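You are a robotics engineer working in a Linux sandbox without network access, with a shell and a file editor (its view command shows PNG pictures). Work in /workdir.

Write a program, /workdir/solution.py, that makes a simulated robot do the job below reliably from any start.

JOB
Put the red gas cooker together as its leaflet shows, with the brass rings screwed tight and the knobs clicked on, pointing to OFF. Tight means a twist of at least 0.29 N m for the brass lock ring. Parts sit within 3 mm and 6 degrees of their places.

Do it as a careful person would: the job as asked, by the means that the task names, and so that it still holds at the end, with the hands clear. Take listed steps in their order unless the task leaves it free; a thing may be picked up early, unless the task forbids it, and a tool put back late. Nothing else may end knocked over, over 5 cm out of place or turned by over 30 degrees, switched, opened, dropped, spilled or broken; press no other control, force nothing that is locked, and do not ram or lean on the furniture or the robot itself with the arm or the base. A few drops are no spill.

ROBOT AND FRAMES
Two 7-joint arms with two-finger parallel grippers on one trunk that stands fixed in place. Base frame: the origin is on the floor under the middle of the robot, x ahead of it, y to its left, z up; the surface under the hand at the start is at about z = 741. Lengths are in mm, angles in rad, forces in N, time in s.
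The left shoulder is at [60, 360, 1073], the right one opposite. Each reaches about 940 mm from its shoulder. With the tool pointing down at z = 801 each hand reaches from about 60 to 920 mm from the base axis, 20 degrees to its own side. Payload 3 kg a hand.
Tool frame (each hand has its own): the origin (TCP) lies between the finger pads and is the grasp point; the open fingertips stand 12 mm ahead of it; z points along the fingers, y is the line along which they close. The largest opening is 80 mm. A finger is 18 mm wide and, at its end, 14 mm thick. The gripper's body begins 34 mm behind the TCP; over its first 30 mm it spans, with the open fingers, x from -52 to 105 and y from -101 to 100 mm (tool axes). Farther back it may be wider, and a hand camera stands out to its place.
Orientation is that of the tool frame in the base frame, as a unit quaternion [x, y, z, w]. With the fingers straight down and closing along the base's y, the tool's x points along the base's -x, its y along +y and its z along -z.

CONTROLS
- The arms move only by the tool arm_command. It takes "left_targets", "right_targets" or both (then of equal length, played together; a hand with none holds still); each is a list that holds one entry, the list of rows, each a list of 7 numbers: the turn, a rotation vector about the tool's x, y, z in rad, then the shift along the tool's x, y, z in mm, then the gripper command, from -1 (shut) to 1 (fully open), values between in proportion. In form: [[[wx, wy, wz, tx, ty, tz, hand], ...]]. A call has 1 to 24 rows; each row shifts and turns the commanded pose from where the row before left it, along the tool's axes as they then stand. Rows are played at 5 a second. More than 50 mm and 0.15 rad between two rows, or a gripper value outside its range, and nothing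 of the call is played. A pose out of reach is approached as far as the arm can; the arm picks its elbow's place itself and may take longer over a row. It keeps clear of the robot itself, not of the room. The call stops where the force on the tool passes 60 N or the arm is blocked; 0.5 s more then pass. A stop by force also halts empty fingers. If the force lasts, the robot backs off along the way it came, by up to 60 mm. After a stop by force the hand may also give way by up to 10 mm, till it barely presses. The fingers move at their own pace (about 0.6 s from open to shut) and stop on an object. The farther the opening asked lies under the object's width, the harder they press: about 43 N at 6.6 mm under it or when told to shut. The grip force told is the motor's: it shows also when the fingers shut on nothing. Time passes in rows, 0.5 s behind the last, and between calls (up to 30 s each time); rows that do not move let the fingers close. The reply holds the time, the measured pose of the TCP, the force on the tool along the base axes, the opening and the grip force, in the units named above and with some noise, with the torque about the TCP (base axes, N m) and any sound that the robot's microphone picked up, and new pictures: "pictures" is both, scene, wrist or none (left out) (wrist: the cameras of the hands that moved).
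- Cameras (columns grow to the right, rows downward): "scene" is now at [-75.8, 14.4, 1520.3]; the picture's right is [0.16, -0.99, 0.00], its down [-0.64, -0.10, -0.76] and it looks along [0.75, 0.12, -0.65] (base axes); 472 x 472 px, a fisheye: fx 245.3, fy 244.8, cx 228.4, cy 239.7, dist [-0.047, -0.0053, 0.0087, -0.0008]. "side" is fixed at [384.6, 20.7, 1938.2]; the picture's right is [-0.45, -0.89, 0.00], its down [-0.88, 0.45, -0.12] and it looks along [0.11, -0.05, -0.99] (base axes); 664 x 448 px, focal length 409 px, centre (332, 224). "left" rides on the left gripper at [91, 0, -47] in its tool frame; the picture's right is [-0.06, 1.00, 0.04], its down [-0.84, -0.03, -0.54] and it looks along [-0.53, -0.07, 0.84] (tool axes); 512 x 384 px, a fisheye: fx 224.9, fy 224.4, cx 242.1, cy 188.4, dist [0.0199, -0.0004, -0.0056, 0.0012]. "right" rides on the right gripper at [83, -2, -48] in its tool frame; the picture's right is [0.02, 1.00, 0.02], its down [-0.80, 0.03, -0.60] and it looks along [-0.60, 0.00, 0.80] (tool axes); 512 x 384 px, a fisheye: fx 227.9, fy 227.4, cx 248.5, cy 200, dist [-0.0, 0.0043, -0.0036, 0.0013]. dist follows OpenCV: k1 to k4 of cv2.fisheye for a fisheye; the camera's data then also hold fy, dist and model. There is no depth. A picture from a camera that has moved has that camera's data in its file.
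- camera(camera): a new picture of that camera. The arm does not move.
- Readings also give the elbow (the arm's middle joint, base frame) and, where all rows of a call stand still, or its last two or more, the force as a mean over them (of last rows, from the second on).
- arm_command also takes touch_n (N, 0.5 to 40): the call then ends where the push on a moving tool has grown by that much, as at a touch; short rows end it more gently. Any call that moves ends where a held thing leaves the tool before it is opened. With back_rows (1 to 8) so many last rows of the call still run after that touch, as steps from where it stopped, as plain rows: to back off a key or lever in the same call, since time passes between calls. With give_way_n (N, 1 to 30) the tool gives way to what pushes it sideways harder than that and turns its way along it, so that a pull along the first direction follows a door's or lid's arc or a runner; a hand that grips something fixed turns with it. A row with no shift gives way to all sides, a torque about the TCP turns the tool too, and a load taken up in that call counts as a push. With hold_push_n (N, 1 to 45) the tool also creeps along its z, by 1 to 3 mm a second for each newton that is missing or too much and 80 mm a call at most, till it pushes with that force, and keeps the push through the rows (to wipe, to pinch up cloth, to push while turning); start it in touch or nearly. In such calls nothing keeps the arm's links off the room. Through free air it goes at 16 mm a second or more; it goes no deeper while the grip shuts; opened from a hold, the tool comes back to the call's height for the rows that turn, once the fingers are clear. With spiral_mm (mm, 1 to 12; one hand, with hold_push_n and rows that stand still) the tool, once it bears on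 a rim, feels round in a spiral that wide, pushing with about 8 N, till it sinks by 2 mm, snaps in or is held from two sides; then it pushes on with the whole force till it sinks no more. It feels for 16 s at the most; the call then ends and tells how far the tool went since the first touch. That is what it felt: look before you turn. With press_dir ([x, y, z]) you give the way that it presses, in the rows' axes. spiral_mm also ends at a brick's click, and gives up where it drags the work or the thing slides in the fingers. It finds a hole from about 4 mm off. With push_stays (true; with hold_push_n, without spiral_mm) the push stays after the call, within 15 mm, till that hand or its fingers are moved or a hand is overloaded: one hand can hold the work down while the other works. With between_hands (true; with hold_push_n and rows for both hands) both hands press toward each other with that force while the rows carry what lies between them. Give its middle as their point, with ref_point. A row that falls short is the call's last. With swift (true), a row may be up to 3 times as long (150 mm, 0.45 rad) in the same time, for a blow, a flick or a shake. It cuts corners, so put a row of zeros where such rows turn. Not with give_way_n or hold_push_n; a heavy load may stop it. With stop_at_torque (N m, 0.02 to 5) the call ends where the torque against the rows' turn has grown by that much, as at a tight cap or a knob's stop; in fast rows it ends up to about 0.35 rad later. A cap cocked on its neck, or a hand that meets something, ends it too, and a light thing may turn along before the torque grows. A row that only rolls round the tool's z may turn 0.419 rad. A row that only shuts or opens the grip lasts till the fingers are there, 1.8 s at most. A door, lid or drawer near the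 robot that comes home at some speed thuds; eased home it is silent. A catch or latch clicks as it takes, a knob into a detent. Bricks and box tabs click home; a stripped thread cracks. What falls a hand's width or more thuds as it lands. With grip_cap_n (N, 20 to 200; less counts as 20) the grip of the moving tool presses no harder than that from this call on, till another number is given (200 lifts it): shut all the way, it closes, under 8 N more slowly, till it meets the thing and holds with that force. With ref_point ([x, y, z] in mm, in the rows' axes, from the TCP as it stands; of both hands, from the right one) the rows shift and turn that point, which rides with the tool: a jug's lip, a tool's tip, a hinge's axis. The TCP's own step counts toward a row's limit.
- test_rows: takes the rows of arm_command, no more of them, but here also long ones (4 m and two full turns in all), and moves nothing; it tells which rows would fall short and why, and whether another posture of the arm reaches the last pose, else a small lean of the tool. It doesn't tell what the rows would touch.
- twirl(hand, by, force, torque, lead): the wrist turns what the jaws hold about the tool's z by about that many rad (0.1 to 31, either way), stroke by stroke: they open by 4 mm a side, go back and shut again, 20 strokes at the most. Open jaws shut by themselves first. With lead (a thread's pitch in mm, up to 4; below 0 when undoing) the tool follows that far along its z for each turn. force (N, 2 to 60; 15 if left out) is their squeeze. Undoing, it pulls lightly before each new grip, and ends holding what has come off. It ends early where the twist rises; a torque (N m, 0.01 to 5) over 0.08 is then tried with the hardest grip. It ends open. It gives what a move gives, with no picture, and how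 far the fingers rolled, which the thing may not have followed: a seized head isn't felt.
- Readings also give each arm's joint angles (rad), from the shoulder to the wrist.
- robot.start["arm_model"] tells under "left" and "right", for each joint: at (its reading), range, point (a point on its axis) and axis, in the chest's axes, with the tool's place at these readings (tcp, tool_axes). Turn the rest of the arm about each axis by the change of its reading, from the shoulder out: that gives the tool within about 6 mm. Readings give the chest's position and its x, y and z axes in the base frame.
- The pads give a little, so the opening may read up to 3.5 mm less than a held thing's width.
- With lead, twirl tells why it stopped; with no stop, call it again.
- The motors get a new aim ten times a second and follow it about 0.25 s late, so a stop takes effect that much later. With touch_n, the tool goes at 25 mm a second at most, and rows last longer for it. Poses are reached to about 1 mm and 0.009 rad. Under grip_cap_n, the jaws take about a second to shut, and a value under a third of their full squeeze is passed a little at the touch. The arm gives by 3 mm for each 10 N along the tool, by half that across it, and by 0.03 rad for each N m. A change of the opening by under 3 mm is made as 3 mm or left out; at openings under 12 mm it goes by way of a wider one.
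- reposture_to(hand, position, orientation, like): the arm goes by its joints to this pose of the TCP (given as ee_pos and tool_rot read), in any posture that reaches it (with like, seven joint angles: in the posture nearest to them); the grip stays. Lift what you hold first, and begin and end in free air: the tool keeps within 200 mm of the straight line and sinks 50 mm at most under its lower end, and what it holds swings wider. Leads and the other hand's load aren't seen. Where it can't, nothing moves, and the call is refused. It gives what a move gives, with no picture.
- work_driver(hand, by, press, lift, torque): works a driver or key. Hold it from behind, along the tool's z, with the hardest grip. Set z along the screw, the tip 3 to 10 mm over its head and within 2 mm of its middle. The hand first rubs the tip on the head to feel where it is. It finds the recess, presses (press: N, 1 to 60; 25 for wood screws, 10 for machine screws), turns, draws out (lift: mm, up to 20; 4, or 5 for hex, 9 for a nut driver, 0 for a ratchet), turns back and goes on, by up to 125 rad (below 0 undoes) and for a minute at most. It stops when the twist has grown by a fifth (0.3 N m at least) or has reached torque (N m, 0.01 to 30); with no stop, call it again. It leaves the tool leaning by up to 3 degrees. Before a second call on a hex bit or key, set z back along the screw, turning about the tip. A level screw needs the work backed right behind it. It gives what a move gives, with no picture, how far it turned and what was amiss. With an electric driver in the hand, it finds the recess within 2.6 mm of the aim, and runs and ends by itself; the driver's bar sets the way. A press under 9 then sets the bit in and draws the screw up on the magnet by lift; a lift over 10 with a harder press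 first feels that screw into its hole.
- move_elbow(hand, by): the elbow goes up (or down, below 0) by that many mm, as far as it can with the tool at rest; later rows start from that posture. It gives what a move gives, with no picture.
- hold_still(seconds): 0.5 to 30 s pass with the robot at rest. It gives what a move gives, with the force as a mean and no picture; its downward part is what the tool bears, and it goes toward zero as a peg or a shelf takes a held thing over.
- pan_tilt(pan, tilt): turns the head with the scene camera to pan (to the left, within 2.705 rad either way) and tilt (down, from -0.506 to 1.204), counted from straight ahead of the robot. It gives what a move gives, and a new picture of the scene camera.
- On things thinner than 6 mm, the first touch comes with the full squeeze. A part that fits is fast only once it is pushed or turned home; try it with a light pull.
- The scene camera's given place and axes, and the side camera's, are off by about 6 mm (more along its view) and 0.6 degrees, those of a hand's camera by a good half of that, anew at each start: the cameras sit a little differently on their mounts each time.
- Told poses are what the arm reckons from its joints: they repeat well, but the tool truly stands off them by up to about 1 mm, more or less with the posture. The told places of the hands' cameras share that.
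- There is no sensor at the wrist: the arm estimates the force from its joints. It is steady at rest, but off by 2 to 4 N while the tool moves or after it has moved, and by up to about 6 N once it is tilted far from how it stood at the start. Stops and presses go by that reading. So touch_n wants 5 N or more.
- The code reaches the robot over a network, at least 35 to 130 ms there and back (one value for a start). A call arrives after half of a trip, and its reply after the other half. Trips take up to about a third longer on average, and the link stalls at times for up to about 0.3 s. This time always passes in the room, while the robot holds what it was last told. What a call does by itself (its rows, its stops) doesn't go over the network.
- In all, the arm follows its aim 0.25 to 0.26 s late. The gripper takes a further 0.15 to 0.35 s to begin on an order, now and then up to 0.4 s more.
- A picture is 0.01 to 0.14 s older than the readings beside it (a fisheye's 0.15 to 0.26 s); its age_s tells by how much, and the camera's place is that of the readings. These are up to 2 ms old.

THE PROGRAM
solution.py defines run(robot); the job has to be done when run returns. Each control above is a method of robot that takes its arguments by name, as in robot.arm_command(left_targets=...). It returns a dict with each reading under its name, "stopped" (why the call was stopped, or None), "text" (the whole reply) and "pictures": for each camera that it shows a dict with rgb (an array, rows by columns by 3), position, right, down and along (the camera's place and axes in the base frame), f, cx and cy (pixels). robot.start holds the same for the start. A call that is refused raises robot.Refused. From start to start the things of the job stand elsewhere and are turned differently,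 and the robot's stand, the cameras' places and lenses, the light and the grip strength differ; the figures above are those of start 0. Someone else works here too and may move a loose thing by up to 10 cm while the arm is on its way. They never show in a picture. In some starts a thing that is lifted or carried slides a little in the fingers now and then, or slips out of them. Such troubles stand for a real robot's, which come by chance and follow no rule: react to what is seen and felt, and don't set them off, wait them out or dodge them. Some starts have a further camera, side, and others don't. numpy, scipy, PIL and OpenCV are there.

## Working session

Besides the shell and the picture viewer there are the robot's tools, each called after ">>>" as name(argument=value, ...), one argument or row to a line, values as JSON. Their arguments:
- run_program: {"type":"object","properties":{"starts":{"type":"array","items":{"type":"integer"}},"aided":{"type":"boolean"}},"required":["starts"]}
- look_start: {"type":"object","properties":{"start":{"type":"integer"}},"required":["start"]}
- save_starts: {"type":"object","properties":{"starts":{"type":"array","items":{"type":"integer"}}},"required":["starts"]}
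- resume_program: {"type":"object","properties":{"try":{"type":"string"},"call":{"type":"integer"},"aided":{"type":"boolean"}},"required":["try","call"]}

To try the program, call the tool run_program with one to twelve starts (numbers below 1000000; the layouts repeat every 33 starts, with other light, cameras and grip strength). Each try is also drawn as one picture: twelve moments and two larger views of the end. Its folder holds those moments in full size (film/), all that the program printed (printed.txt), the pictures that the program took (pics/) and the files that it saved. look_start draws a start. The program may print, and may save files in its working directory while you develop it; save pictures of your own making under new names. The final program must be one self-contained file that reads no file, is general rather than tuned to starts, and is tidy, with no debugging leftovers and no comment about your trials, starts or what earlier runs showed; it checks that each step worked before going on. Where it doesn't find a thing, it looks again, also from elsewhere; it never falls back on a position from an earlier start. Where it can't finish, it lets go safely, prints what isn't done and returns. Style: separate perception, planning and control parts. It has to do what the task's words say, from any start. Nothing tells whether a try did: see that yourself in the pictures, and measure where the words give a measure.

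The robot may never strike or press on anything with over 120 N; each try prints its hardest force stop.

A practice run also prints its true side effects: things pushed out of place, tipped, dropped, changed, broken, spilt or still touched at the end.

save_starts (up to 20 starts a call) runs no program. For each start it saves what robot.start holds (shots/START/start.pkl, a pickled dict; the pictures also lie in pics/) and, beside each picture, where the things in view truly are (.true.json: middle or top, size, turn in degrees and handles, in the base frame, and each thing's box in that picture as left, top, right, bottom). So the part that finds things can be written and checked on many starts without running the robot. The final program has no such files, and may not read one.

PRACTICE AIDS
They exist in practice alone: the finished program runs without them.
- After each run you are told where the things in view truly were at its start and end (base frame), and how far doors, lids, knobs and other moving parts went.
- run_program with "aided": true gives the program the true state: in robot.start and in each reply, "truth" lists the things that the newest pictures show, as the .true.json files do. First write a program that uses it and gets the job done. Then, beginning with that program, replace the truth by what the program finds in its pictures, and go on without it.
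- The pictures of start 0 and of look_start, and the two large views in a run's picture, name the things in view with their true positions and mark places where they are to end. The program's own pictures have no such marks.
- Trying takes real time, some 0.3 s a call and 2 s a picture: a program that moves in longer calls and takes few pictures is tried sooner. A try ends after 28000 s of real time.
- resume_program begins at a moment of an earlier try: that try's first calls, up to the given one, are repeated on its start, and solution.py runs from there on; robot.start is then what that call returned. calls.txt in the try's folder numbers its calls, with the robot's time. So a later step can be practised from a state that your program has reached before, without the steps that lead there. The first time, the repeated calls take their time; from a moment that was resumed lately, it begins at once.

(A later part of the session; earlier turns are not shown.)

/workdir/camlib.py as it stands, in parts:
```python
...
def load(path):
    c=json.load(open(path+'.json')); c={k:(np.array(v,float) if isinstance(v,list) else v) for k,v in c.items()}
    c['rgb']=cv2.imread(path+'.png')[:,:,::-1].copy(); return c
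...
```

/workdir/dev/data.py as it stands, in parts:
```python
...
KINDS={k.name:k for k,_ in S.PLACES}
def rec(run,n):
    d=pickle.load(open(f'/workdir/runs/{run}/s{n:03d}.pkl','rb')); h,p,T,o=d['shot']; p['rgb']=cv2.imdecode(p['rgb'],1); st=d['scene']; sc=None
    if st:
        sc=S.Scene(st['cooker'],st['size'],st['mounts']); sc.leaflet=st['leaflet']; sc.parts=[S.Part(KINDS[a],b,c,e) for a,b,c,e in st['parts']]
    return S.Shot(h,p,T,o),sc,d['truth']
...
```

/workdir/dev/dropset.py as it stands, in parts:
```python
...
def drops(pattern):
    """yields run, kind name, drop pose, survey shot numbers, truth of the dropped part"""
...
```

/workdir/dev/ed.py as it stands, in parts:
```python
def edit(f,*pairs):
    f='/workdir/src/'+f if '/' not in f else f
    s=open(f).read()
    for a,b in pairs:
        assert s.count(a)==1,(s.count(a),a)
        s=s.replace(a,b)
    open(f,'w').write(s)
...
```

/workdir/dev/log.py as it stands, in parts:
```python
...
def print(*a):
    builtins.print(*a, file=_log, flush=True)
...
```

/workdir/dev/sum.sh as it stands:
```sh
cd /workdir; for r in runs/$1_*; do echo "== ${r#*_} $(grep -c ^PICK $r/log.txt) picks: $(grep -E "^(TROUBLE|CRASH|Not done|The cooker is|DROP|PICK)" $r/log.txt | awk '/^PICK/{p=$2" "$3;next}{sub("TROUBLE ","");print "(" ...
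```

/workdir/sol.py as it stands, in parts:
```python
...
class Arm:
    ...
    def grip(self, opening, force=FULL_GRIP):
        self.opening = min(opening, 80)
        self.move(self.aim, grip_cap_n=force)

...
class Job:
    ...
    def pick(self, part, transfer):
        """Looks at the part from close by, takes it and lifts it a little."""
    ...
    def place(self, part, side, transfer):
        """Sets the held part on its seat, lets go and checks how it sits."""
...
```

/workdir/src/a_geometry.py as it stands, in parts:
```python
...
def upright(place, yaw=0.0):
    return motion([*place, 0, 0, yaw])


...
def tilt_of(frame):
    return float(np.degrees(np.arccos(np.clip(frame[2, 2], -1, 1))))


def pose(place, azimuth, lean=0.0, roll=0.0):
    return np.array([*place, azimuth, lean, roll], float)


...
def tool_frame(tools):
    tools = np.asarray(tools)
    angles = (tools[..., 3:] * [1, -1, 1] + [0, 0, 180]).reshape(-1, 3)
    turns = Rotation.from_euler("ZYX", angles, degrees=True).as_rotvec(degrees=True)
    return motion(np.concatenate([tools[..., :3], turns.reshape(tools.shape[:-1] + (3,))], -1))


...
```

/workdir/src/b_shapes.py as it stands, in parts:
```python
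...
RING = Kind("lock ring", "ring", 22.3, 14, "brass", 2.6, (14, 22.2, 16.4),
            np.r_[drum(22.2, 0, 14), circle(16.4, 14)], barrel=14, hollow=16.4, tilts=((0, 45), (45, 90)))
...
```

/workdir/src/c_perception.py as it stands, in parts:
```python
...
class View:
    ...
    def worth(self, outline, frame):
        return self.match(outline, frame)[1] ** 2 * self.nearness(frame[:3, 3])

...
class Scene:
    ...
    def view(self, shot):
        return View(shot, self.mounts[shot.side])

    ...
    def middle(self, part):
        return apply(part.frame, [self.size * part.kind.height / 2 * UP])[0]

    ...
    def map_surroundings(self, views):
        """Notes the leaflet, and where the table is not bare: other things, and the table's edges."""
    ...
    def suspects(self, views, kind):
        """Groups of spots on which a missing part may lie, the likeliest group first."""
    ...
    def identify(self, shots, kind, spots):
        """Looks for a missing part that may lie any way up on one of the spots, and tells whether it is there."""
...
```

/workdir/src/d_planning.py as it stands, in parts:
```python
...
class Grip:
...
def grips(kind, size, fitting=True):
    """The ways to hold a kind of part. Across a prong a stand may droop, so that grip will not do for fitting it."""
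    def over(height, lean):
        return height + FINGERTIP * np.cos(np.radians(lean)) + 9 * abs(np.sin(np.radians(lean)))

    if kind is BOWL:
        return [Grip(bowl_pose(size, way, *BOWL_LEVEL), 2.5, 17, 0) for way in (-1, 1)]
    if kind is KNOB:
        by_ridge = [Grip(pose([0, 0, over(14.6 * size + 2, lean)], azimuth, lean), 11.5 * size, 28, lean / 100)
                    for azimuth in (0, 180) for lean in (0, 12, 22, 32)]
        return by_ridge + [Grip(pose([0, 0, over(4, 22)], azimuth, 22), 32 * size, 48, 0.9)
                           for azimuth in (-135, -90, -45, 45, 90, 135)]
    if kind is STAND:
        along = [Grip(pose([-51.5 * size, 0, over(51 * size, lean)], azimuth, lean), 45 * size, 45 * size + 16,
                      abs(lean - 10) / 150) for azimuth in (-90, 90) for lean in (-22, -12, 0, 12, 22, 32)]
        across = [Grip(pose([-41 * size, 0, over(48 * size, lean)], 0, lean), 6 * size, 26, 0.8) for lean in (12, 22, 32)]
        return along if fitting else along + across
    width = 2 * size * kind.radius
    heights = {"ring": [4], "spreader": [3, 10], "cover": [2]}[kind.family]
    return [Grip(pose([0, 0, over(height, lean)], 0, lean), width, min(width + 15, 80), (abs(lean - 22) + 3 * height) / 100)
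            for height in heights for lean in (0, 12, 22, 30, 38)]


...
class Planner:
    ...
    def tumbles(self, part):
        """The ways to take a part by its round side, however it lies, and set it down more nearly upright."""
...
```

```bash
cd /workdir && python - <<'EOF'
import sys; sys.path.insert(0,'dev')
from ed import *
edit('d_planning.py',('''        across = [Grip(pose([-41 * size, 0, over(48 * size, lean)], 0, lean), 6 * size, 26, 0.8) for lean in (12, 22, 32)]
''','''        across = [Grip(pose([-43 * size, 0, over(48 * size, lean)], azimuth, lean), 6 * size, 26, 0.8)
                  for azimuth, lean in ((0, 22), (0, 32), (180, -12), (180, -25))]
'''))
EOF
python dev/build.py log drops; cd dev; python t_plan.py 7 19 | tr ' ' '\n' | grep '^st' | tr '\n' ' '
cat > t_sus.py <<'EOF'
from data import *
D=pickle.load(open('/tmp/drops.pkl','rb'))
for j in map(int,sys.argv[1:]):
    run,name,at,ns,t=D[j]; k=KINDS[name]; c=np.array(t['centre'])
    s0=rec(run,15)[1]; s0.map_surroundings([s0.view(rec(run,n)[0]) for n in range(1,9)])
    sc=rec(run,ns[-1])[1]; sc.first_clutter=s0.first_clutter; V=[sc.view(rec(run,n)[0]) for n in ns]; sc.last_seen[k]=at[:3]
    G=list(sc.suspects(V,k)); n=[int((np.linalg.norm(g[:,:2]-c[:2],axis=1)<6).sum()) for g in G]; t0=time.time()
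    V=sorted(V,key=lambda v:-v.worth(S.RING.outline,S.upright(c)))[:3]
    ok=sc.identify([v.shot for v in V],k,G[np.argmax(n)]); p=sc.parts[-1]
    print(j,name,'T%d'%t['tilt'],n,ok and ('T%.0f e%.0f'%(S.tilt_of(p.frame),np.linalg.norm(sc.middle(p)-c)),p.state),round(time.time()-t0),end=' ')
    if ok and k.barrel:
        sc.map_surroundings([sc.view(rec(run,n)[0]) for n in ns]); t0=time.time(); T=S.Planner(sc).tumbles(p)
        print(len(T),T and (T[0].side,T[0].pick[2:].round(),T[0].place.round(),round(T[0].cost,2),round(S.tilt_of(S.tool_frame(T[0].place)@np.linalg.inv(S.tool_frame(T[0].grip.tool))))),round(time.time()-t0),end='')
    print()
EOF
python t_sus.py 0 4 18 44 52 59 20 > /tmp/a.txt & python t_sus.py 25 73 63 62 13 31 32 24 > /tmp/b.txt; wait; cat /tmp/a.txt /tmp/b.txt
```

```text
stRELAY:l22/26>-11/0.8 stRELAY:r-25/-167>9/1.9 stRELAY:l-25/164>170/1.2 st:r-22/-140>-130/0.9 0 knob T90 [366, 0, 0, 0] ('T32 e5', 'loose') 6 24 ('right', array([ 759., -100.,    0.,   10.]), array([460.,  40., 757., -90., -20.,   0.]), np.float64(0.62), 10) 9
4 knob T129 [0, 0, 0, 0] False 6 
18 knob T129 [0, 0, 0, 286] ('T129 e1', 'loose') 7 0 [] 1
44 knob T129 [0, 372, 0, 0] ('T25 e4', 'loose') 8 24 ('right', array([ 760., -180.,   15.,    0.]), array([ 520.,  -60.,  763., -165.,   40.,    0.]), np.float64(0.08), 0) 6
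52 small flame spreader T26 [119, 11, 8, 0] False 5 
59 small burner cover T27 [98, 0, 13, 0] False 4 
20 drip bowl T45 [0, 75, 0, 0] ('T45 e2', 'loose') 4 
25 knob T129 [0, 0, 0, 0] False 6 
73 large flame spreader T45 [93, 17, 2, 1] False 6 
63 large flame spreader T41 [69, 6, 0, 0] ('T42 e1', 'loose') 6 24 ('left', array([841., 210., -22.,   0.]), array([480.,  40., 760., 180.,  20.,   0.]), np.float64(0.88), 1) 5
62 lock ring T20 [68, 0, 0, 0] ('T22 e1', 'loose') 4 24 ('right', array([ 823., -150.,    0.,  -10.]), array([ 500.,   60.,  760., -165.,  -20.,    0.]), np.float64(1.35), 5) 4
13 lock ring T6 [0, 247, 0, 0] False 4 
31 drip bowl T5 [97, 23, 16, 0] ('T0 e4', 'loose') 4 
32 lock ring T90 [0, 0, 0, 0] False 4 
24 large flame spreader T0 [0, 125, 0, 0] ('T0 e1', 'loose') 7 24 ('left', array([817.,  60.,   0.,   0.]), array([400.,   0., 759.,  60.,   0.,   0.]), np.float64(0.05), 0) 6
```

>>> run_program(
  starts=[54,66,67,68,69,70,71,72,73,74],
  aided=true,
)

```text
start 54: the program ran to its end; ended at 891 s after 567 calls; force stops 0; side effects: none; picture: runs/026_start54/film.png
truly, at the start (base frame, mm): gas cooker middle [792.0, -33.0, 789.0], turned -91.0 degrees; drip bowl middle [585.0, 351.0, 750.0], turned -74.0 degrees; large flame spreader middle [619.0, -162.0, 755.0], turned 142.0 degrees; large burner cover middle [741.0, 285.0, 749.0], turned 95.0 degrees; round pot stand middle [897.0, 304.0, 776.0], turned -79.0 degrees; drip bowl middle [676.0, -321.0, 750.0], turned 67.0 degrees; small flame spreader middle [570.0, 1.0, 755.0], turned -18.0 degrees; small burner cover middle [399.0, 98.0, 749.0], turned -15.0 degrees; round pot stand middle [844.0, -338.0, 776.0], turned -84.0 degrees; brass lock ring middle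 [646.0, 19.0, 750.0], turned -113.0 degrees; cooker knob middle [641.0, -85.0, 757.0], turned 162.0 degrees; brass lock ring middle [525.0, -64.0, 750.0], turned -45.0 degrees; cooker knob middle [597.0, 104.0, 757.0], turned 108.0 degrees; wooden crank grip middle [545.0, 502.0, 761.0], turned 108.0 degrees; brass dome middle [696.0, 436.0, 751.0], turned 45.0 degrees; thumb nut middle [733.0, 478.0, 750.0], turned 102.0 degrees
truly, at the end (base frame, mm): gas cooker middle [802.0, -41.0, 789.0], turned -87.0 degrees; drip bowl middle [828.0, -125.0, 810.0], turned 156.0 degrees; large flame spreader middle [619.0, -162.0, 755.0], turned 142.0 degrees; large burner cover middle [741.0, 285.0, 749.0], turned 95.0 degrees; round pot stand middle [897.0, 304.0, 776.0], turned -79.0 degrees; drip bowl middle [818.0, 66.0, 810.0], turned 172.0 degrees; small flame spreader middle [570.0, 1.0, 755.0], turned -18.0 degrees; small burner cover middle [399.0, 98.0, 749.0], turned -15.0 degrees; round pot stand middle [844.0, -338.0, 776.0], turned -84.0 degrees; brass lock ring middle [818.0, 67.0, 813.0], turned -28.0 degrees; cooker knob middle [641.0, -85.0, 757.0], turned 162.0 degrees; brass lock ring middle [525.0, -64.0, 750.0], turned -45.0 degrees; cooker knob middle [597.0, 104.0, 757.0], turned 108.0 degrees; gas cooker leaflet middle [1016.0, -21.0, 876.0], turned -91.0 degrees; brass dome middle [696.0, 436.0, 751.0], turned 45.0 degrees; iron bridge middle [871.0, 472.0, 747.0], turned -91.0 degrees
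t of a pose
TROUBLE the left arm fell short of a pose
TROUBLE the left arm fell short of a pose
TROUBLE the left arm fell short of a pose
TROUBLE the left arm fell short of a pose
TROUBLE the left arm fell short of a pose
TROUBLE the left arm fell short of a pose
TROUBLE the left arm fell short of a pose
TROUBLE the left arm fell short of a pose
TROUBLE the left arm fell short of a pose
Not done: lock ring (left), lock ring (right), large flame spreader (left), small flame spreader (right), larg

start 66: the program ran to its end; ended at 1119 s after 560 calls; force stops 2, the hardest at 71 N; side effects: none; picture: runs/026_start66/film.png
truly, at the start (base frame, mm): gas cooker middle [741.0, -49.0, 781.0], turned -100.0 degrees; drip bowl middle [525.0, 286.0, 748.0], turned -138.0 degrees; large flame spreader middle [552.0, -171.0, 752.0], turned 102.0 degrees; large burner cover middle [384.0, -74.0, 747.0], turned 27.0 degrees; round pot stand middle [805.0, 246.0, 770.0], turned -98.0 degrees; drip bowl middle [638.0, -359.0, 748.0], turned 87.0 degrees; small flame spreader middle [555.0, -18.0, 752.0], turned 165.0 degrees; small burner cover middle [517.0, -256.0, 747.0], turned 27.0 degrees; round pot stand middle [832.0, -362.0, 770.0], turned -103.0 degrees; brass lock ring middle [406.0, 78.0, 748.0], turned -29.0 degrees; cooker knob middle [604.0, -29.0, 754.0], turned -37.0 degrees; brass lock ring middle [525.0, 96.0, 748.0], turned 166.0 degrees; cooker knob middle [350.0, -145.0, 754.0], turned 87.0 degrees; thumb nut middle [693.0, 404.0, 748.0], turned 106.0 degrees; wooden crank grip middle [616.0, 481.0, 761.0], turned 77.0 degrees; brass dome middle [665.0, 457.0, 750.0], turned 119.0 degrees
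truly, at the end (base frame, mm): gas cooker middle [741.0, -50.0, 781.0], turned -99.0 degrees; drip bowl middle [726.0, 165.0, 775.0], turned 119.0 degrees; large flame spreader middle [552.0, -171.0, 752.0], turned 102.0 degrees; large burner cover middle [384.0, -74.0, 747.0], turned 27.0 degrees; round pot stand middle [805.0, 246.0, 770.0], turned -98.0 degrees; drip bowl middle [748.0, -126.0, 800.0], turned -58.0 degrees; small flame spreader middle [673.0, -102.0, 804.0], turned -124.0 degrees; small burner cover middle [517.0, -256.0, 747.0], turned 27.0 degrees; round pot stand middle [832.0, -362.0, 770.0], turned -103.0 degrees; brass lock ring middle [747.0, -126.0, 803.0], turned 20.0 degrees; cooker knob middle [581.0, -4.0, 754.0], turned -148.0 degrees; brass lock ring middle [775.0, 39.0, 803.0], turned -34.0 degrees; cooker knob middle [350.0, -145.0, 754.0], turned 87.0 degrees; wooden crank grip middle [616.0, 481.0, 761.0], turned 77.0 degrees; nylon spacer middle [641.0, 552.0, 750.0], turned -134.0 degrees; brass dome middle [665.0, 457.0, 750.0], turned 119.0 degrees
sed its limit at 71 NTROUBLE the left hand bears on something
TROUBLE the left hand bears on something
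TROUBLE the left hand bears on something
TROUBLE the left hand bears on something
TROUBLE the left hand bears on something
TROUBLE the left hand bears on something
TROUBLE the left hand bears on something
TROUBLE the left hand bears on something
TROUBLE the left hand bears on something
Not done: large flame spreader (left), small flame spreader (right), large burner cover (left), small burner c

start 67: the program ran to its end; ended at 1517 s after 739 calls; force stops 0; side effects: none; picture: runs/026_start67/film.png
truly, at the start (base frame, mm): gas cooker middle [746.0, -155.0, 780.0], turned -92.0 degrees; drip bowl middle [539.0, 165.0, 746.0], turned -96.0 degrees; large flame spreader middle [506.0, -247.0, 750.0], turned 121.0 degrees; large burner cover middle [414.0, -239.0, 745.0], turned -169.0 degrees; round pot stand middle [781.0, 113.0, 769.0], turned -110.0 degrees; drip bowl middle [629.0, -507.0, 746.0], turned -6.0 degrees; small flame spreader middle [650.0, 100.0, 750.0], turned -116.0 degrees; small burner cover middle [526.0, -14.0, 745.0], turned 51.0 degrees; round pot stand middle [902.0, -546.0, 769.0], turned 168.0 degrees; brass lock ring middle [582.0, -396.0, 746.0], turned 85.0 degrees; cooker knob middle [357.0, -175.0, 752.0], turned 157.0 degrees; brass lock ring middle [608.0, -16.0, 746.0], turned -91.0 degrees; cooker knob middle [422.0, -310.0, 752.0], turned 174.0 degrees; brass dome middle [611.0, 290.0, 749.0], turned 56.0 degrees
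truly, at the end (base frame, mm): gas cooker middle [746.0, -154.0, 780.0], turned -92.0 degrees; drip bowl middle [767.0, -61.0, 799.0], turned 112.0 degrees; large flame spreader middle [506.0, -247.0, 750.0], turned 121.0 degrees; large burner cover middle [414.0, -239.0, 745.0], turned -169.0 degrees; round pot stand middle [781.0, 113.0, 769.0], turned -110.0 degrees; drip bowl middle [763.0, -231.0, 799.0], turned 134.0 degrees; small flame spreader middle [689.0, 89.0, 750.0], turned 103.0 degrees; small burner cover middle [526.0, -14.0, 745.0], turned 51.0 degrees; round pot stand middle [902.0, -546.0, 769.0], turned 168.0 degrees; brass lock ring middle [763.0, -231.0, 802.0], turned 156.0 degrees; cooker knob middle [357.0, -175.0, 752.0], turned 157.0 degrees; brass lock ring middle [768.0, -60.0, 802.0], turned -90.0 degrees; cooker knob middle [422.0, -310.0, 752.0], turned 174.0 degrees; wooden crank grip middle [607.0, 387.0, 761.0], turned 41.0 degrees; nylon spacer middle [646.0, 345.0, 750.0], turned -137.0 degrees; brass dome middle [611.0, 290.0, 749.0], turned 56.0 degrees
BLE the small flame spreader stopped 9 mm over its seat
TROUBLE the small flame spreader stopped 11 mm over its seat
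TROUBLE the small flame spreader is not where it was
TROUBLE the small flame spreader stopped 11 mm over its seat
TROUBLE the small flame spreader is not where it was
TROUBLE the small flame spreader is not where it was
TROUBLE the small flame spreader is not where it was
Not done: large flame spreader (left), small flame spreader (right), large burner cover (left), small burner c

start 68: the program ran to its end; ended at 2433 s after 1137 calls; force stops 0; side effects: none; picture: runs/026_start68/film.png
truly, at the start (base frame, mm): gas cooker middle [779.0, -14.0, 782.0], turned -90.0 degrees; drip bowl middle [539.0, 236.0, 746.0], turned 119.0 degrees; large flame spreader middle [538.0, -119.0, 751.0], turned 77.0 degrees; large burner cover middle [613.0, 74.0, 745.0], turned 73.0 degrees; round pot stand middle [805.0, 327.0, 771.0], turned -87.0 degrees; drip bowl middle [558.0, -332.0, 746.0], turned 87.0 degrees; small flame spreader middle [557.0, 126.0, 751.0], turned -116.0 degrees; small burner cover middle [450.0, -18.0, 745.0], turned -108.0 degrees; round pot stand middle [873.0, -315.0, 771.0], turned 64.0 degrees; brass lock ring middle [480.0, -184.0, 746.0], turned 67.0 degrees; cooker knob middle [616.0, -169.0, 753.0], turned 95.0 degrees; brass lock ring middle [637.0, -50.0, 746.0], turned -153.0 degrees; cooker knob middle [666.0, 205.0, 753.0], turned 83.0 degrees; brass dome middle [657.0, 427.0, 748.0], turned 114.0 degrees; wooden crank grip middle [602.0, 486.0, 760.0], turned 46.0 degrees; thumb nut middle [745.0, 428.0, 747.0], turned 100.0 degrees
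truly, at the end (base frame, mm): gas cooker middle [782.0, -14.0, 782.0], turned -90.0 degrees; drip bowl middle [802.0, 86.0, 802.0], turned 79.0 degrees; large flame spreader middle [802.0, 87.0, 828.0], turned -87.0 degrees; large burner cover middle [802.0, 88.0, 839.0], turned 64.0 degrees; round pot stand middle [802.0, 86.0, 827.0], turned -180.0 degrees; drip bowl middle [802.0, -93.0, 802.0], turned -113.0 degrees; small flame spreader middle [803.0, -94.0, 828.0], turned 75.0 degrees; small burner cover middle [803.0, -94.0, 839.0], turned -43.0 degrees; round pot stand middle [802.0, -94.0, 827.0], turned 90.0 degrees; brass lock ring middle [803.0, -94.0, 805.0], turned 31.0 degrees; cooker knob middle [708.0, -45.0, 812.0], turned -90.0 degrees; brass lock ring middle [802.0, 86.0, 805.0], turned -12.0 degrees; cooker knob middle [689.0, 120.0, 809.0], turned -4.0 degrees; wooden crank grip middle [602.0, 486.0, 760.0], turned 46.0 degrees; brass dome middle [657.0, 427.0, 748.0], turned 114.0 degrees; nylon spacer middle [642.0, 591.0, 749.0], turned -91.0 degrees
l burner cover
TROUBLE the fingers met something over the small burner cover
TROUBLE the fingers met something over the small burner cover
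TROUBLE the fingers met something over the small burner cover
TROUBLE the fingers met something over the small burner cover
TROUBLE dropped small burner cover
TROUBLE dropped knob
TROUBLE the knob was not found
TROUBLE the knob was not found
TROUBLE dropped pot stand
TROUBLE dropped pot stand
TROUBLE the cooker is not where it was
The cooker is put together.

start 69: the program ran to its end; ended at 965 s after 590 calls; force stops 0; side effects: none; picture: runs/026_start69/film.png
truly, at the start (base frame, mm): gas cooker middle [765.0, 102.0, 776.0], turned -82.0 degrees; drip bowl middle [593.0, 446.0, 742.0], turned 71.0 degrees; large flame spreader middle [559.0, -42.0, 746.0], turned 29.0 degrees; large burner cover middle [540.0, 75.0, 741.0], turned 117.0 degrees; round pot stand middle [837.0, 426.0, 765.0], turned -104.0 degrees; drip bowl middle [607.0, -213.0, 742.0], turned -108.0 degrees; small flame spreader middle [748.0, -181.0, 746.0], turned -2.0 degrees; small burner cover middle [415.0, 116.0, 741.0], turned 84.0 degrees; round pot stand middle [886.0, -212.0, 765.0], turned 72.0 degrees; brass lock ring middle [414.0, -23.0, 742.0], turned 111.0 degrees; cooker knob middle [574.0, 192.0, 748.0], turned -45.0 degrees; brass lock ring middle [443.0, -110.0, 742.0], turned 54.0 degrees; cooker knob middle [481.0, 244.0, 748.0], turned 136.0 degrees; wooden crank grip middle [505.0, 587.0, 755.0], turned 116.0 degrees; brass dome middle [584.0, 569.0, 744.0], turned 69.0 degrees
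truly, at the end (base frame, mm): gas cooker middle [782.0, 105.0, 776.0], turned -88.0 degrees; drip bowl middle [798.0, 202.0, 795.0], turned -76.0 degrees; large flame spreader middle [559.0, -42.0, 746.0], turned 29.0 degrees; large burner cover middle [540.0, 75.0, 741.0], turned 117.0 degrees; round pot stand middle [837.0, 426.0, 765.0], turned -104.0 degrees; drip bowl middle [804.0, 30.0, 795.0], turned 35.0 degrees; small flame spreader middle [748.0, -181.0, 746.0], turned -2.0 degrees; small burner cover middle [415.0, 116.0, 741.0], turned 84.0 degrees; round pot stand middle [886.0, -212.0, 765.0], turned 72.0 degrees; brass lock ring middle [414.0, -23.0, 742.0], turned 111.0 degrees; cooker knob middle [574.0, 192.0, 748.0], turned -45.0 degrees; brass lock ring middle [804.0, 30.0, 798.0], turned 6.0 degrees; cooker knob middle [481.0, 244.0, 748.0], turned 136.0 degrees; wooden crank grip middle [505.0, 587.0, 755.0], turned 116.0 degrees; brass dome middle [584.0, 569.0, 744.0], turned 69.0 degrees; nylon spacer middle [532.0, 654.0, 744.0], turned -40.0 degrees
t of a pose
TROUBLE the left arm fell short of a pose
TROUBLE the left arm fell short of a pose
TROUBLE the left arm fell short of a pose
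TROUBLE the left arm fell short of a pose
TROUBLE the left arm fell short of a pose
TROUBLE the left arm fell short of a pose
TROUBLE the left arm fell short of a pose
TROUBLE the left arm fell short of a pose
TROUBLE the left arm fell short of a pose
Not done: lock ring (left), lock ring (right), large flame spreader (left), small flame spreader (right), larg

start 70: the program ran to its end; ended at 965 s after 556 calls; force stops 1, the hardest at 60 N; side effects: none; picture: runs/026_start70/film.png
truly, at the start (base frame, mm): gas cooker middle [764.0, -66.0, 787.0], turned -101.0 degrees; drip bowl middle [535.0, 243.0, 752.0], turned -179.0 degrees; large flame spreader middle [546.0, -101.0, 757.0], turned -13.0 degrees; large burner cover middle [589.0, 35.0, 751.0], turned 114.0 degrees; round pot stand middle [770.0, 277.0, 776.0], turned -95.0 degrees; drip bowl middle [565.0, -393.0, 752.0], turned 113.0 degrees; small flame spreader middle [444.0, 45.0, 757.0], turned -168.0 degrees; small burner cover middle [604.0, 170.0, 751.0], turned -44.0 degrees; round pot stand middle [740.0, -395.0, 776.0], turned -166.0 degrees; brass lock ring middle [443.0, -52.0, 752.0], turned -70.0 degrees; cooker knob middle [452.0, -113.0, 759.0], turned 50.0 degrees; brass lock ring middle [533.0, 92.0, 752.0], turned 129.0 degrees; cooker knob middle [527.0, -184.0, 759.0], turned -56.0 degrees; brass dome middle [635.0, 425.0, 754.0], turned 92.0 degrees; thumb nut middle [705.0, 393.0, 752.0], turned 91.0 degrees; thumb nut middle [679.0, 472.0, 752.0], turned 86.0 degrees
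truly, at the end (base frame, mm): gas cooker middle [763.0, -66.0, 787.0], turned -102.0 degrees; drip bowl middle [801.0, 26.0, 807.0], turned 21.0 degrees; large flame spreader middle [546.0, -101.0, 757.0], turned -13.0 degrees; large burner cover middle [589.0, 35.0, 751.0], turned 114.0 degrees; round pot stand middle [770.0, 277.0, 776.0], turned -95.0 degrees; drip bowl middle [767.0, -146.0, 807.0], turned -132.0 degrees; small flame spreader middle [444.0, 45.0, 757.0], turned -168.0 degrees; small burner cover middle [604.0, 170.0, 751.0], turned -44.0 degrees; round pot stand middle [740.0, -395.0, 776.0], turned -166.0 degrees; brass lock ring middle [443.0, -52.0, 752.0], turned -70.0 degrees; cooker knob middle [452.0, -113.0, 759.0], turned 50.0 degrees; brass lock ring middle [802.0, 26.0, 810.0], turned 36.0 degrees; cooker knob middle [527.0, -184.0, 759.0], turned -56.0 degrees; gas cooker leaflet middle [995.0, -76.0, 877.0], turned -95.0 degrees; thumb nut middle [705.0, 393.0, 752.0], turned 91.0 degrees; iron bridge middle [873.0, 387.0, 750.0], turned -84.0 degrees
t of a pose
TROUBLE the left arm fell short of a pose
TROUBLE the left arm fell short of a pose
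TROUBLE the left arm fell short of a pose
TROUBLE the left arm fell short of a pose
TROUBLE the left arm fell short of a pose
TROUBLE the left arm fell short of a pose
TROUBLE the left arm fell short of a pose
TROUBLE the left arm fell short of a pose
TROUBLE the left arm fell short of a pose
Not done: lock ring (left), lock ring (right), large flame spreader (left), small flame spreader (right), larg

start 71: the program ran to its end; ended at 2838 s after 1395 calls; force stops 0; side effects: none; picture: runs/026_start71/film.png
truly, at the start (base frame, mm): gas cooker middle [752.0, -200.0, 791.0], turned -96.0 degrees; drip bowl middle [689.0, 151.0, 753.0], turned 166.0 degrees; large flame spreader middle [358.0, -192.0, 758.0], turned -175.0 degrees; large burner cover middle [503.0, -210.0, 752.0], turned -132.0 degrees; round pot stand middle [922.0, 136.0, 779.0], turned 83.0 degrees; drip bowl middle [576.0, -466.0, 753.0], turned 64.0 degrees; small flame spreader middle [479.0, -287.0, 758.0], turned -145.0 degrees; small burner cover middle [562.0, -11.0, 752.0], turned 178.0 degrees; round pot stand middle [821.0, -523.0, 779.0], turned 35.0 degrees; brass lock ring middle [621.0, 72.0, 753.0], turned -172.0 degrees; cooker knob middle [615.0, -34.0, 760.0], turned -115.0 degrees; brass lock ring middle [559.0, 98.0, 753.0], turned 42.0 degrees; cooker knob middle [556.0, -271.0, 760.0], turned -39.0 degrees; brass dome middle [658.0, 262.0, 755.0], turned 92.0 degrees; wooden crank grip middle [584.0, 288.0, 766.0], turned 83.0 degrees; thumb nut middle [712.0, 315.0, 753.0], turned 111.0 degrees
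truly, at the end (base frame, mm): gas cooker middle [751.0, -200.0, 791.0], turned -96.0 degrees; drip bowl middle [762.0, -286.0, 812.0], turned 169.0 degrees; large flame spreader middle [612.0, -193.0, 776.0], turned 80.0 degrees; large burner cover middle [782.0, -98.0, 843.0], turned -69.0 degrees; round pot stand middle [783.0, -97.0, 838.0], turned 83.0 degrees; drip bowl middle [784.0, -98.0, 812.0], turned 34.0 degrees; small flame spreader middle [763.0, -286.0, 839.0], turned -22.0 degrees; small burner cover middle [764.0, -286.0, 851.0], turned 172.0 degrees; round pot stand middle [769.0, -422.0, 804.0], turned -21.0 degrees; brass lock ring middle [783.0, -97.0, 815.0], turned -16.0 degrees; cooker knob middle [670.0, -223.0, 823.0], turned -96.0 degrees; brass lock ring middle [763.0, -286.0, 815.0], turned -136.0 degrees; cooker knob middle [679.0, -139.0, 823.0], turned -96.0 degrees; nylon spacer middle [647.0, 408.0, 755.0], turned -115.0 degrees; wooden crank grip middle [584.0, 288.0, 766.0], turned 83.0 degrees; spice catcher middle [653.0, 641.0, 764.0], turned -96.0 degrees
TROUBLE a part slipped out of the right hand
TROUBLE the large burner cover does not show on its seat
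TROUBLE the large burner cover was not found
TROUBLE the large burner cover was not found
TROUBLE dropped knob
TROUBLE dropped pot stand
TROUBLE a part slipped out of the right hand
TROUBLE dropped pot stand
TROUBLE the pot stand is not where it was
TROUBLE the pot stand is not where it was
TROUBLE no hand can take the pot stand
TROUBLE no hand can take the pot stand
The cooker is put together.

start 72: the program ran to its end; ended at 2264 s after 1105 calls; force stops 1, the hardest at 60 N; side effects: none; picture: runs/026_start72/film.png
truly, at the start (base frame, mm): gas cooker middle [743.0, 27.0, 777.0], turned -82.0 degrees; drip bowl middle [574.0, 347.0, 739.0], turned 118.0 degrees; large flame spreader middle [421.0, -70.0, 743.0], turned -59.0 degrees; large burner cover middle [569.0, 87.0, 738.0], turned 82.0 degrees; round pot stand middle [829.0, 349.0, 765.0], turned -169.0 degrees; drip bowl middle [549.0, -330.0, 739.0], turned 86.0 degrees; small flame spreader middle [573.0, -166.0, 743.0], turned -157.0 degrees; small burner cover middle [493.0, 37.0, 738.0], turned 3.0 degrees; round pot stand middle [800.0, -299.0, 765.0], turned 123.0 degrees; brass lock ring middle [448.0, 90.0, 739.0], turned 22.0 degrees; cooker knob middle [557.0, 238.0, 746.0], turned -87.0 degrees; brass lock ring middle [401.0, 234.0, 739.0], turned 145.0 degrees; cooker knob middle [493.0, -48.0, 746.0], turned 129.0 degrees; brass dome middle [532.0, 444.0, 739.0], turned 62.0 degrees
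truly, at the end (base frame, mm): gas cooker middle [743.0, 27.0, 777.0], turned -82.0 degrees; drip bowl middle [750.0, 135.0, 798.0], turned 71.0 degrees; large flame spreader middle [751.0, 135.0, 826.0], turned -155.0 degrees; large burner cover middle [751.0, 135.0, 838.0], turned 69.0 degrees; round pot stand middle [750.0, 135.0, 825.0], turned -172.0 degrees; drip bowl middle [774.0, -55.0, 798.0], turned -123.0 degrees; small flame spreader middle [776.0, -55.0, 826.0], turned -19.0 degrees; small burner cover middle [777.0, -55.0, 838.0], turned 62.0 degrees; round pot stand middle [776.0, -54.0, 825.0], turned 98.0 degrees; brass lock ring middle [775.0, -55.0, 802.0], turned -55.0 degrees; cooker knob middle [658.0, 69.0, 809.0], turned -83.0 degrees; brass lock ring middle [750.0, 135.0, 802.0], turned 112.0 degrees; cooker knob middle [669.0, -15.0, 809.0], turned -83.0 degrees; wooden crank grip middle [528.0, 508.0, 750.0], turned 79.0 degrees; brass dome middle [532.0, 444.0, 739.0], turned 62.0 degrees; thumb nut middle [583.0, 553.0, 738.0], turned 64.0 degrees
ped drip bowl
TROUBLE dropped lock ring
TROUBLE dropped lock ring
TROUBLE dropped large flame spreader
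TROUBLE dropped large flame spreader
TROUBLE dropped small burner cover
TROUBLE the large burner cover is not where it was
TROUBLE dropped small burner cover
TROUBLE dropped knob
TROUBLE dropped knob
TROUBLE dropped pot stand
TROUBLE no hand can take the pot stand
TROUBLE dropped pot stand
TROUBLE the cooker is not where it was
TROUBLE the cooker is not where it was
The cooker is put together.

start 73: the program ran to its end; ended at 2343 s after 1128 calls; force stops 0; side effects: none; picture: runs/026_start73/film.png
truly, at the start (base frame, mm): gas cooker middle [825.0, -209.0, 784.0], turned -96.0 degrees; drip bowl middle [670.0, 224.0, 748.0], turned -99.0 degrees; large flame spreader middle [693.0, 37.0, 753.0], turned -46.0 degrees; large burner cover middle [580.0, -94.0, 747.0], turned -167.0 degrees; round pot stand middle [878.0, 90.0, 772.0], turned 71.0 degrees; drip bowl middle [500.0, -491.0, 748.0], turned -132.0 degrees; small flame spreader middle [636.0, -314.0, 753.0], turned 33.0 degrees; small burner cover middle [549.0, 21.0, 747.0], turned -101.0 degrees; round pot stand middle [946.0, -527.0, 772.0], turned -122.0 degrees; brass lock ring middle [646.0, -197.0, 748.0], turned 160.0 degrees; cooker knob middle [469.0, -281.0, 754.0], turned 1.0 degrees; brass lock ring middle [488.0, -88.0, 748.0], turned -174.0 degrees; cooker knob middle [516.0, -206.0, 754.0], turned 109.0 degrees
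truly, at the end (base frame, mm): gas cooker middle [825.0, -209.0, 784.0], turned -96.0 degrees; drip bowl middle [836.0, -290.0, 804.0], turned -134.0 degrees; large flame spreader middle [856.0, -113.0, 829.0], turned -41.0 degrees; large burner cover middle [857.0, -113.0, 840.0], turned -65.0 degrees; round pot stand middle [509.0, -174.0, 772.0], turned 172.0 degrees; drip bowl middle [855.0, -113.0, 804.0], turned 42.0 degrees; small flame spreader middle [837.0, -290.0, 829.0], turned 54.0 degrees; small burner cover middle [836.0, -290.0, 840.0], turned 62.0 degrees; round pot stand middle [836.0, -290.0, 828.0], turned -96.0 degrees; brass lock ring middle [837.0, -290.0, 807.0], turned -36.0 degrees; cooker knob middle [560.0, -109.0, 754.0], turned 121.0 degrees; brass lock ring middle [856.0, -113.0, 807.0], turned -138.0 degrees; cooker knob middle [601.0, -89.0, 754.0], turned -23.0 degrees; wooden crank grip middle [642.0, 378.0, 762.0], turned 57.0 degrees; nylon spacer middle [699.0, 403.0, 751.0], turned -74.0 degrees
TROUBLE the drip bowl is not where it was
TROUBLE dropped lock ring
TROUBLE dropped lock ring
TROUBLE dropped small flame spreader
TROUBLE dropped small flame spreader
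TROUBLE dropped large burner cover
TROUBLE dropped large burner cover
TROUBLE dropped knob
TROUBLE dropped knob
TROUBLE the knob was not found
TROUBLE the knob was not found
TROUBLE dropped pot stand
TROUBLE dropped pot stand
TROUBLE no hand can take the pot stand
TROUBLE the pot stand was not found
The cooker is put together.

start 74: the program ran to its end; ended at 2664 s after 1237 calls; force stops 0; side effects: none; picture: runs/026_start74/film.png
truly, at the start (base frame, mm): gas cooker middle [770.0, -22.0, 793.0], turned -89.0 degrees; drip bowl middle [652.0, 301.0, 756.0], turned 35.0 degrees; large flame spreader middle [599.0, 4.0, 761.0], turned 144.0 degrees; large burner cover middle [505.0, -330.0, 755.0], turned -136.0 degrees; round pot stand middle [905.0, 264.0, 781.0], turned 163.0 degrees; drip bowl middle [613.0, -381.0, 756.0], turned 100.0 degrees; small flame spreader middle [631.0, -87.0, 761.0], turned -165.0 degrees; small burner cover middle [593.0, -169.0, 755.0], turned -115.0 degrees; round pot stand middle [788.0, -337.0, 781.0], turned -163.0 degrees; brass lock ring middle [606.0, 92.0, 756.0], turned 79.0 degrees; cooker knob middle [410.0, 181.0, 763.0], turned -40.0 degrees; brass lock ring middle [488.0, 69.0, 756.0], turned -174.0 degrees; cooker knob middle [490.0, -81.0, 763.0], turned -72.0 degrees; brass dome middle [633.0, 405.0, 757.0], turned 76.0 degrees; wooden crank grip middle [584.0, 449.0, 768.0], turned 93.0 degrees; thumb nut middle [713.0, 480.0, 756.0], turned 52.0 degrees
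truly, at the end (base frame, mm): gas cooker middle [773.0, -25.0, 793.0], turned -89.0 degrees; drip bowl middle [796.0, -105.0, 813.0], turned 52.0 degrees; large flame spreader middle [791.0, 77.0, 839.0], turned 109.0 degrees; large burner cover middle [791.0, 77.0, 851.0], turned 55.0 degrees; round pot stand middle [790.0, 77.0, 838.0], turned -179.0 degrees; drip bowl middle [792.0, 77.0, 813.0], turned -159.0 degrees; small flame spreader middle [795.0, -105.0, 839.0], turned -165.0 degrees; small burner cover middle [795.0, -105.0, 851.0], turned -110.0 degrees; round pot stand middle [847.0, -355.0, 781.0], turned -148.0 degrees; brass lock ring middle [791.0, 77.0, 817.0], turned 160.0 degrees; cooker knob middle [506.0, -40.0, 765.0], turned -115.0 degrees; brass lock ring middle [796.0, -106.0, 817.0], turned -67.0 degrees; cooker knob middle [697.0, 24.0, 823.0], turned -89.0 degrees; wooden crank grip middle [584.0, 449.0, 768.0], turned 93.0 degrees; nylon spacer middle [623.0, 533.0, 758.0], turned -149.0 degrees; brass dome middle [633.0, 405.0, 757.0], turned 76.0 degrees
der
TROUBLE dropped large flame spreader
TROUBLE a part slipped out of the left hand
TROUBLE a part slipped out of the left hand
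TROUBLE a part slipped out of the right hand
TROUBLE dropped knob
TROUBLE dropped knob
TROUBLE the fingers met something over the knob
TROUBLE the fingers met something over the knob
TROUBLE the knob was not found
TROUBLE the knob was not found
TROUBLE dropped pot stand
TROUBLE the pot stand was not found
TROUBLE the pot stand was not found
The cooker is put together.
```

```bash
cd /workdir && bash dev/sum.sh 026 14
```

```text
== start54 5 picks: (drip bowl) DROP drip bowl [681.3 -125.0 903.7 -113.0 0.1 37.7];(drip bowl) dropped drip bowl;(drip bowl) DROP drip bowl [752.3 75.2 895.8 -91.5 -0.1 39.8];(drip bowl) dropped drip bowl;15 (lock ring) the left arm fell short of a pose;(lock ring) Not done: lock ring (left), lock ring (right), large flame spre;
== start66 21 picks: (drip bowl) DROP drip bowl [715.9 39.5 882.0 -89.6 0.1 40.3];(drip bowl) dropped drip bowl;(drip bowl) DROP drip bowl [703.1 61.2 886.7 105.1 -0.2 -39.8];(drip bowl) dropped drip bowl;2 (drip bowl) no hand can take the drip bowl;(lock ring) DROP lock ring [728.2 -108.4 878.5 11.0 21.6 0.0];(lock ring) dropped lock ring;(lock ring) DROP lock ring [756.6 22.2 879.6 -11.6 22.0 -0.1];(lock ring) dropped lock ring;(small flame) DROP small flame spreader [708.7 -104.3 877.6 8.6 21.7 0.3];(small flame) dropped small flame spreader;(small flame) DROP small flame spreader [747.8 -124.3 890.0 0.6 22.1 -0.2];(small flame) dropped small flame spreader;(small flame) the left hand bears on something;
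== start67 20 picks: 2 (drip bowl) the drip bowl is not where it was;(small flame) DROP small flame spreader [678.7 12.8 855.1 -17.6 22.4 0.1];(small flame) dropped small flame spreader;(small flame) DROP small flame spreader [698.5 -20.6 870.4 -28.3 22.1 0.2];(small flame) dropped small flame spreader;(small flame) the small flame spreader stopped 10 mm over its seat;2 (small flame) the small flame spreader is not where it was;(small flame) the small flame spreader stopped 10 mm over its seat;(small flame) the small flame spreader stopped 11 mm over its seat;(small flame) the small flame spreader stopped 9 mm over its seat;(small flame) the small flame spreader stopped 11 mm over its seat;(small flame) the small flame spreader is not where it was;(small flame) the small flame spreader stopped 11 mm over its seat;3 (small flame) the small flame spreader is not where it was;
== start68 30 picks: (drip bowl) DROP drip bowl [690.4 -37.1 889.9 -84.6 -0.2 39.0];(drip bowl) dropped drip bowl;(drip bowl) DROP drip bowl [739.5 85.8 889.2 -90.4 0.2 40.2];(drip bowl) dropped drip bowl;(lock ring) DROP lock ring [760.8 55.1 883.3 -9.8 29.8 -0.5];(lock ring) dropped lock ring;(lock ring) DROP lock ring [788.6 77.0 882.7 -2.5 12.0 -0.2];(lock ring) dropped lock ring;(large flame) DROP large flame spreader [726.3 26.3 868.3 -18.5 22.0 -0.0];(large flame) dropped large flame spreader;(large flame) DROP large flame spreader [800.8 83.4 885.2 -10.0 21.5 -0.1];(large flame) dropped large flame spreader;(small burner) DROP small burner cover [783.5 -90.1 895.3 -7.6 21.8 -0.1];(small burner) dropped small burner cover;
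== start69 7 picks: (drip bowl) DROP drip bowl [714.8 181.1 880.0 108.5 0.5 -40.2];(drip bowl) dropped drip bowl;(drip bowl) DROP drip bowl [727.4 290.1 884.2 214.8 -0.0 38.6];(drip bowl) dropped drip bowl;(drip bowl) the fingers missed the drip bowl;(drip bowl) the drip bowl is not where it was;14 (lock ring) the left arm fell short of a pose;(lock ring) Not done: lock ring (left), lock ring (right), large flame spre;
== start70 8 picks: (drip bowl) DROP drip bowl [735.6 5.0 892.3 -98.9 0.2 39.7];(drip bowl) dropped drip bowl;(drip bowl) DROP drip bowl [710.8 -134.7 896.3 79.1 0.1 -40.0];(drip bowl) dropped drip bowl;(lock ring) DROP lock ring [716.7 46.2 872.2 36.1 22.1 0.3];(lock ring) dropped lock ring;(lock ring) DROP lock ring [800.9 25.2 891.4 -11.6 22.3 -0.1];(lock ring) dropped lock ring;12 (lock ring) the left arm fell short of a pose;(lock ring) Not done: lock ring (left), lock ring (right), large flame spre;
== start71 30 picks: (drip bowl) DROP drip bowl [736.0 -342.4 897.3 -206.0 0.1 -39.8];(drip bowl) dropped drip bowl;(drip bowl) DROP drip bowl [728.2 -112.8 907.0 -114.7 -2.0 35.6];(drip bowl) dropped drip bowl;2 (drip bowl) the right arm fell short of a pose;(lock ring) a part slipped out of the right hand;(lock ring) DROP lock ring [692.0 -109.4 878.8 -3.2 22.3 0.2];(lock ring) dropped lock ring;(lock ring) DROP lock ring [743.4 -76.8 894.8 8.2 21.9 0.1];(lock ring) dropped lock ring;(lock ring) the right arm fell short of a pose;(large flame) DROP large flame spreader [759.5 -101.7 894.5 -13.0 21.9 0.1];(large flame) dropped large flame spreader;(large flame) DROP large flame spreader [713.4 -76.5 895.3 -14.9 12.1 0.1];
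== start72 30 picks: (drip bowl) DROP drip bowl [710.8 -52.7 887.4 87.7 0.4 -40.1];(drip bowl) dropped drip bowl;(drip bowl) DROP drip bowl [685.6 126.3 889.0 -82.5 0.3 40.3];(drip bowl) dropped drip bowl;(lock ring) DROP lock ring [509.1 150.6 807.6 93.5 22.4 0.0];(lock ring) dropped lock ring;(lock ring) DROP lock ring [702.6 -23.8 865.1 8.9 22.3 0.1];(lock ring) dropped lock ring;(large flame) DROP large flame spreader [749.8 136.5 882.9 27.5 11.9 0.0];(large flame) dropped large flame spreader;(large flame) DROP large flame spreader [750.0 135.3 890.9 -2.6 22.0 0.2];(large flame) dropped large flame spreader;(small burner) DROP small burner cover [615.6 -2.0 862.3 -88.1 21.9 -0.2];(small burner) dropped small burner cover;
== start73 22 picks: (drip bowl) the drip bowl is not where it was;(lock ring) DROP lock ring [854.6 -111.9 889.4 3.7 30.2 -0.0];(lock ring) dropped lock ring;(lock ring) DROP lock ring [812.3 -103.9 884.2 -12.0 30.2 0.0];(lock ring) dropped lock ring;(small flame) DROP small flame spreader [812.9 -292.2 884.9 -9.9 22.1 0.1];(small flame) dropped small flame spreader;(small flame) DROP small flame spreader [835.3 -289.5 887.6 -6.4 22.0 -0.5];(small flame) dropped small flame spreader;(large burner) DROP large burner cover [855.6 -112.6 900.1 3.6 29.9 0.2];(large burner) dropped large burner cover;(large burner) DROP large burner cover [855.1 -111.8 899.9 4.0 30.2 -0.2];(large burner) dropped large burner cover;(knob right) DROP knob [757.3 -151.3 882.7 -6.2 0.2 0.4];
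== start74 27 picks: (drip bowl) DROP drip bowl [716.0 -58.4 902.0 96.2 0.1 -39.3];(drip bowl) dropped drip bowl;(lock ring) DROP lock ring [674.5 87.9 879.0 -15.7 21.8 -0.0];(lock ring) dropped lock ring;(lock ring) DROP lock ring [787.6 79.1 899.4 -8.8 21.5 0.0];(lock ring) dropped lock ring;(lock ring) a part slipped out of the right hand;(small flame) DROP small flame spreader [793.3 -104.6 896.7 -9.0 22.0 -0.1];(small flame) dropped small flame spreader;(large flame) DROP large flame spreader [768.5 70.2 894.4 -7.7 21.7 -0.3];(large flame) dropped large flame spreader;2 (large flame) a part slipped out of the left hand;(small burner) a part slipped out of the right hand;(knob left) DROP knob [694.4 25.0 893.3 181.3 -0.2 -0.3];
```

```bash
cd /workdir && for s in 54 69 70; do n=$(grep -n "fell short" runs/026_start$s/log.txt | head -1 | cut -d: -f1); sed -n "$((n-4)),$((n+6))p" runs/026_start$s/log.txt | cut -c1-190; echo; done | head -26
```

```text
   527.2 l to [817.0 73.8 824.8 45.9 30.1 -0.0] e [0.0 -0.1 0.0 0.5 0.0 -0.0] F [1.3 1.6 -1.3] Tz -0.17 w 57.1/58 {'grip_cap_n': 200}  
   528.8 l to [817.0 73.8 849.8 45.9 30.1 -0.0] e [0.0 0.0 -0.2 0.7 0.0 -0.1] F [-0.4 1.4 -1.7] Tz -0.14 w 57.1/58   
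   530.6 l to [817.0 73.8 879.6 46.5 30.1 -0.1] e [0.0 -0.5 -0.2 0.0 0.0 0.0] F [1.1 1.0 -2.4] Tz -0.22 w 80.0/80   
   shot 51
TROUBLE the left arm fell short of a pose
Trouble: the left arm fell short of a pose.
   533.3 l to [806.1 77.6 889.2 72.5 23.2 -0.1] e [0.1 0.0 0.2 0.0 0.0 0.0] F [0.7 1.2 -1.6] Tz -0.25 w 80.0/80  q[0.3 1.3 0.4 0.5 -0.8 1.5 -1.3] 
   534.1 l to [806.1 77.6 889.2 72.5 23.2 -0.1] e [0.1 0.0 0.2 0.0 0.0 0.0] F [0.7 1.3 -1.7] Tz -0.26 w 80.0/80 {'grip_cap_n': 200}  
   536.3 l to [806.1 77.6 939.2 72.5 23.2 -0.1] e [-1.8 1.2 -0.1 0.0 -0.1 -0.1] F [1.0 0.9 -1.4] Tz -0.13 w 80.0/80   
   539.5 l to [816.0 73.5 869.7 48.5 30.0 0.0] e [-0.4 0.8 0.4 -0.1 0.1 -0.1] F [0.3 0.9 -1.3] Tz -0.23 w 63.0/63  q[0.4 1.1 0.1 1.0 -0.7 1.0 -1.5] 
   shot 52

   552.9 l to [796.4 28.6 808.6 27.8 30.4 0.1] e [0.0 -0.1 0.1 0.5 -0.1 0.0] F [0.5 -1.4 -1.5] Tz 0.41 w 52.3/53 {'grip_cap_n': 200}  
   554.5 l to [796.4 28.6 833.6 27.8 30.4 0.1] e [0.1 0.2 0.5 0.6 -0.1 -0.0] F [1.9 -0.5 -0.3] Tz 0.31 w 52.3/53   
   556.4 l to [796.5 28.8 864.1 28.4 30.3 0.1] e [-0.1 0.4 -0.4 0.0 -0.0 -0.1] F [2.3 -1.3 0.2] Tz 0.41 w 80.0/80   
   shot 47
TROUBLE the left arm fell short of a pose
Trouble: the left arm fell short of a pose.
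   559.5 l to [784.8 34.5 878.9 73.5 19.6 0.0] e [0.1 -0.2 0.4 -0.1 0.0 0.0] F [1.4 2.5 -2.8] Tz 0.18 w 80.0/80  q[0.6 1.3 -0.2 0.4 -0.2 1.5 -1.3] 
   560.2 l to [784.8 34.5 878.9 73.5 19.6 0.0] e [0.2 -0.2 0.5 -0.1 0.0 0.0] F [1.1 2.7 -2.6] Tz 0.16 w 80.0/80 {'grip_cap_n': 200}  
   562.3 l to [784.8 34.5 928.9 73.5 19.6 0.0] e [-2.1 0.8 0.0 -0.1 0.0 0.0] F [-0.9 1.4 -1.3] Tz 0.02 w 80.0/80   
   565.4 l to [795.8 29.4 855.6 43.6 30.0 0.0] e [0.2 -0.3 0.7 -0.3 -0.2 -0.1] F [-1.1 0.3 1.5] Tz 0.17 w 58.0/58  q[0.7 1.1 -0.4 1.1 -0.2 0.9 -1.7] 
   shot 48

   798.5 l to [801.0 25.7 820.6 40.7 30.2 0.0] e [0.0 0.0 0.0 -0.0 0.1 0.1] F [1.9 -0.7 0.1] Tz -0.07 w 53.1/54 {'grip_cap_n': 200}  
   800.1 l to [801.0 25.7 845.6 40.7 30.2 0.0] e [0.0 -0.2 -0.5 -0.0 0.1 0.1] F [1.3 -1.6 0.2] Tz 0.08 w 53.1/54   
```

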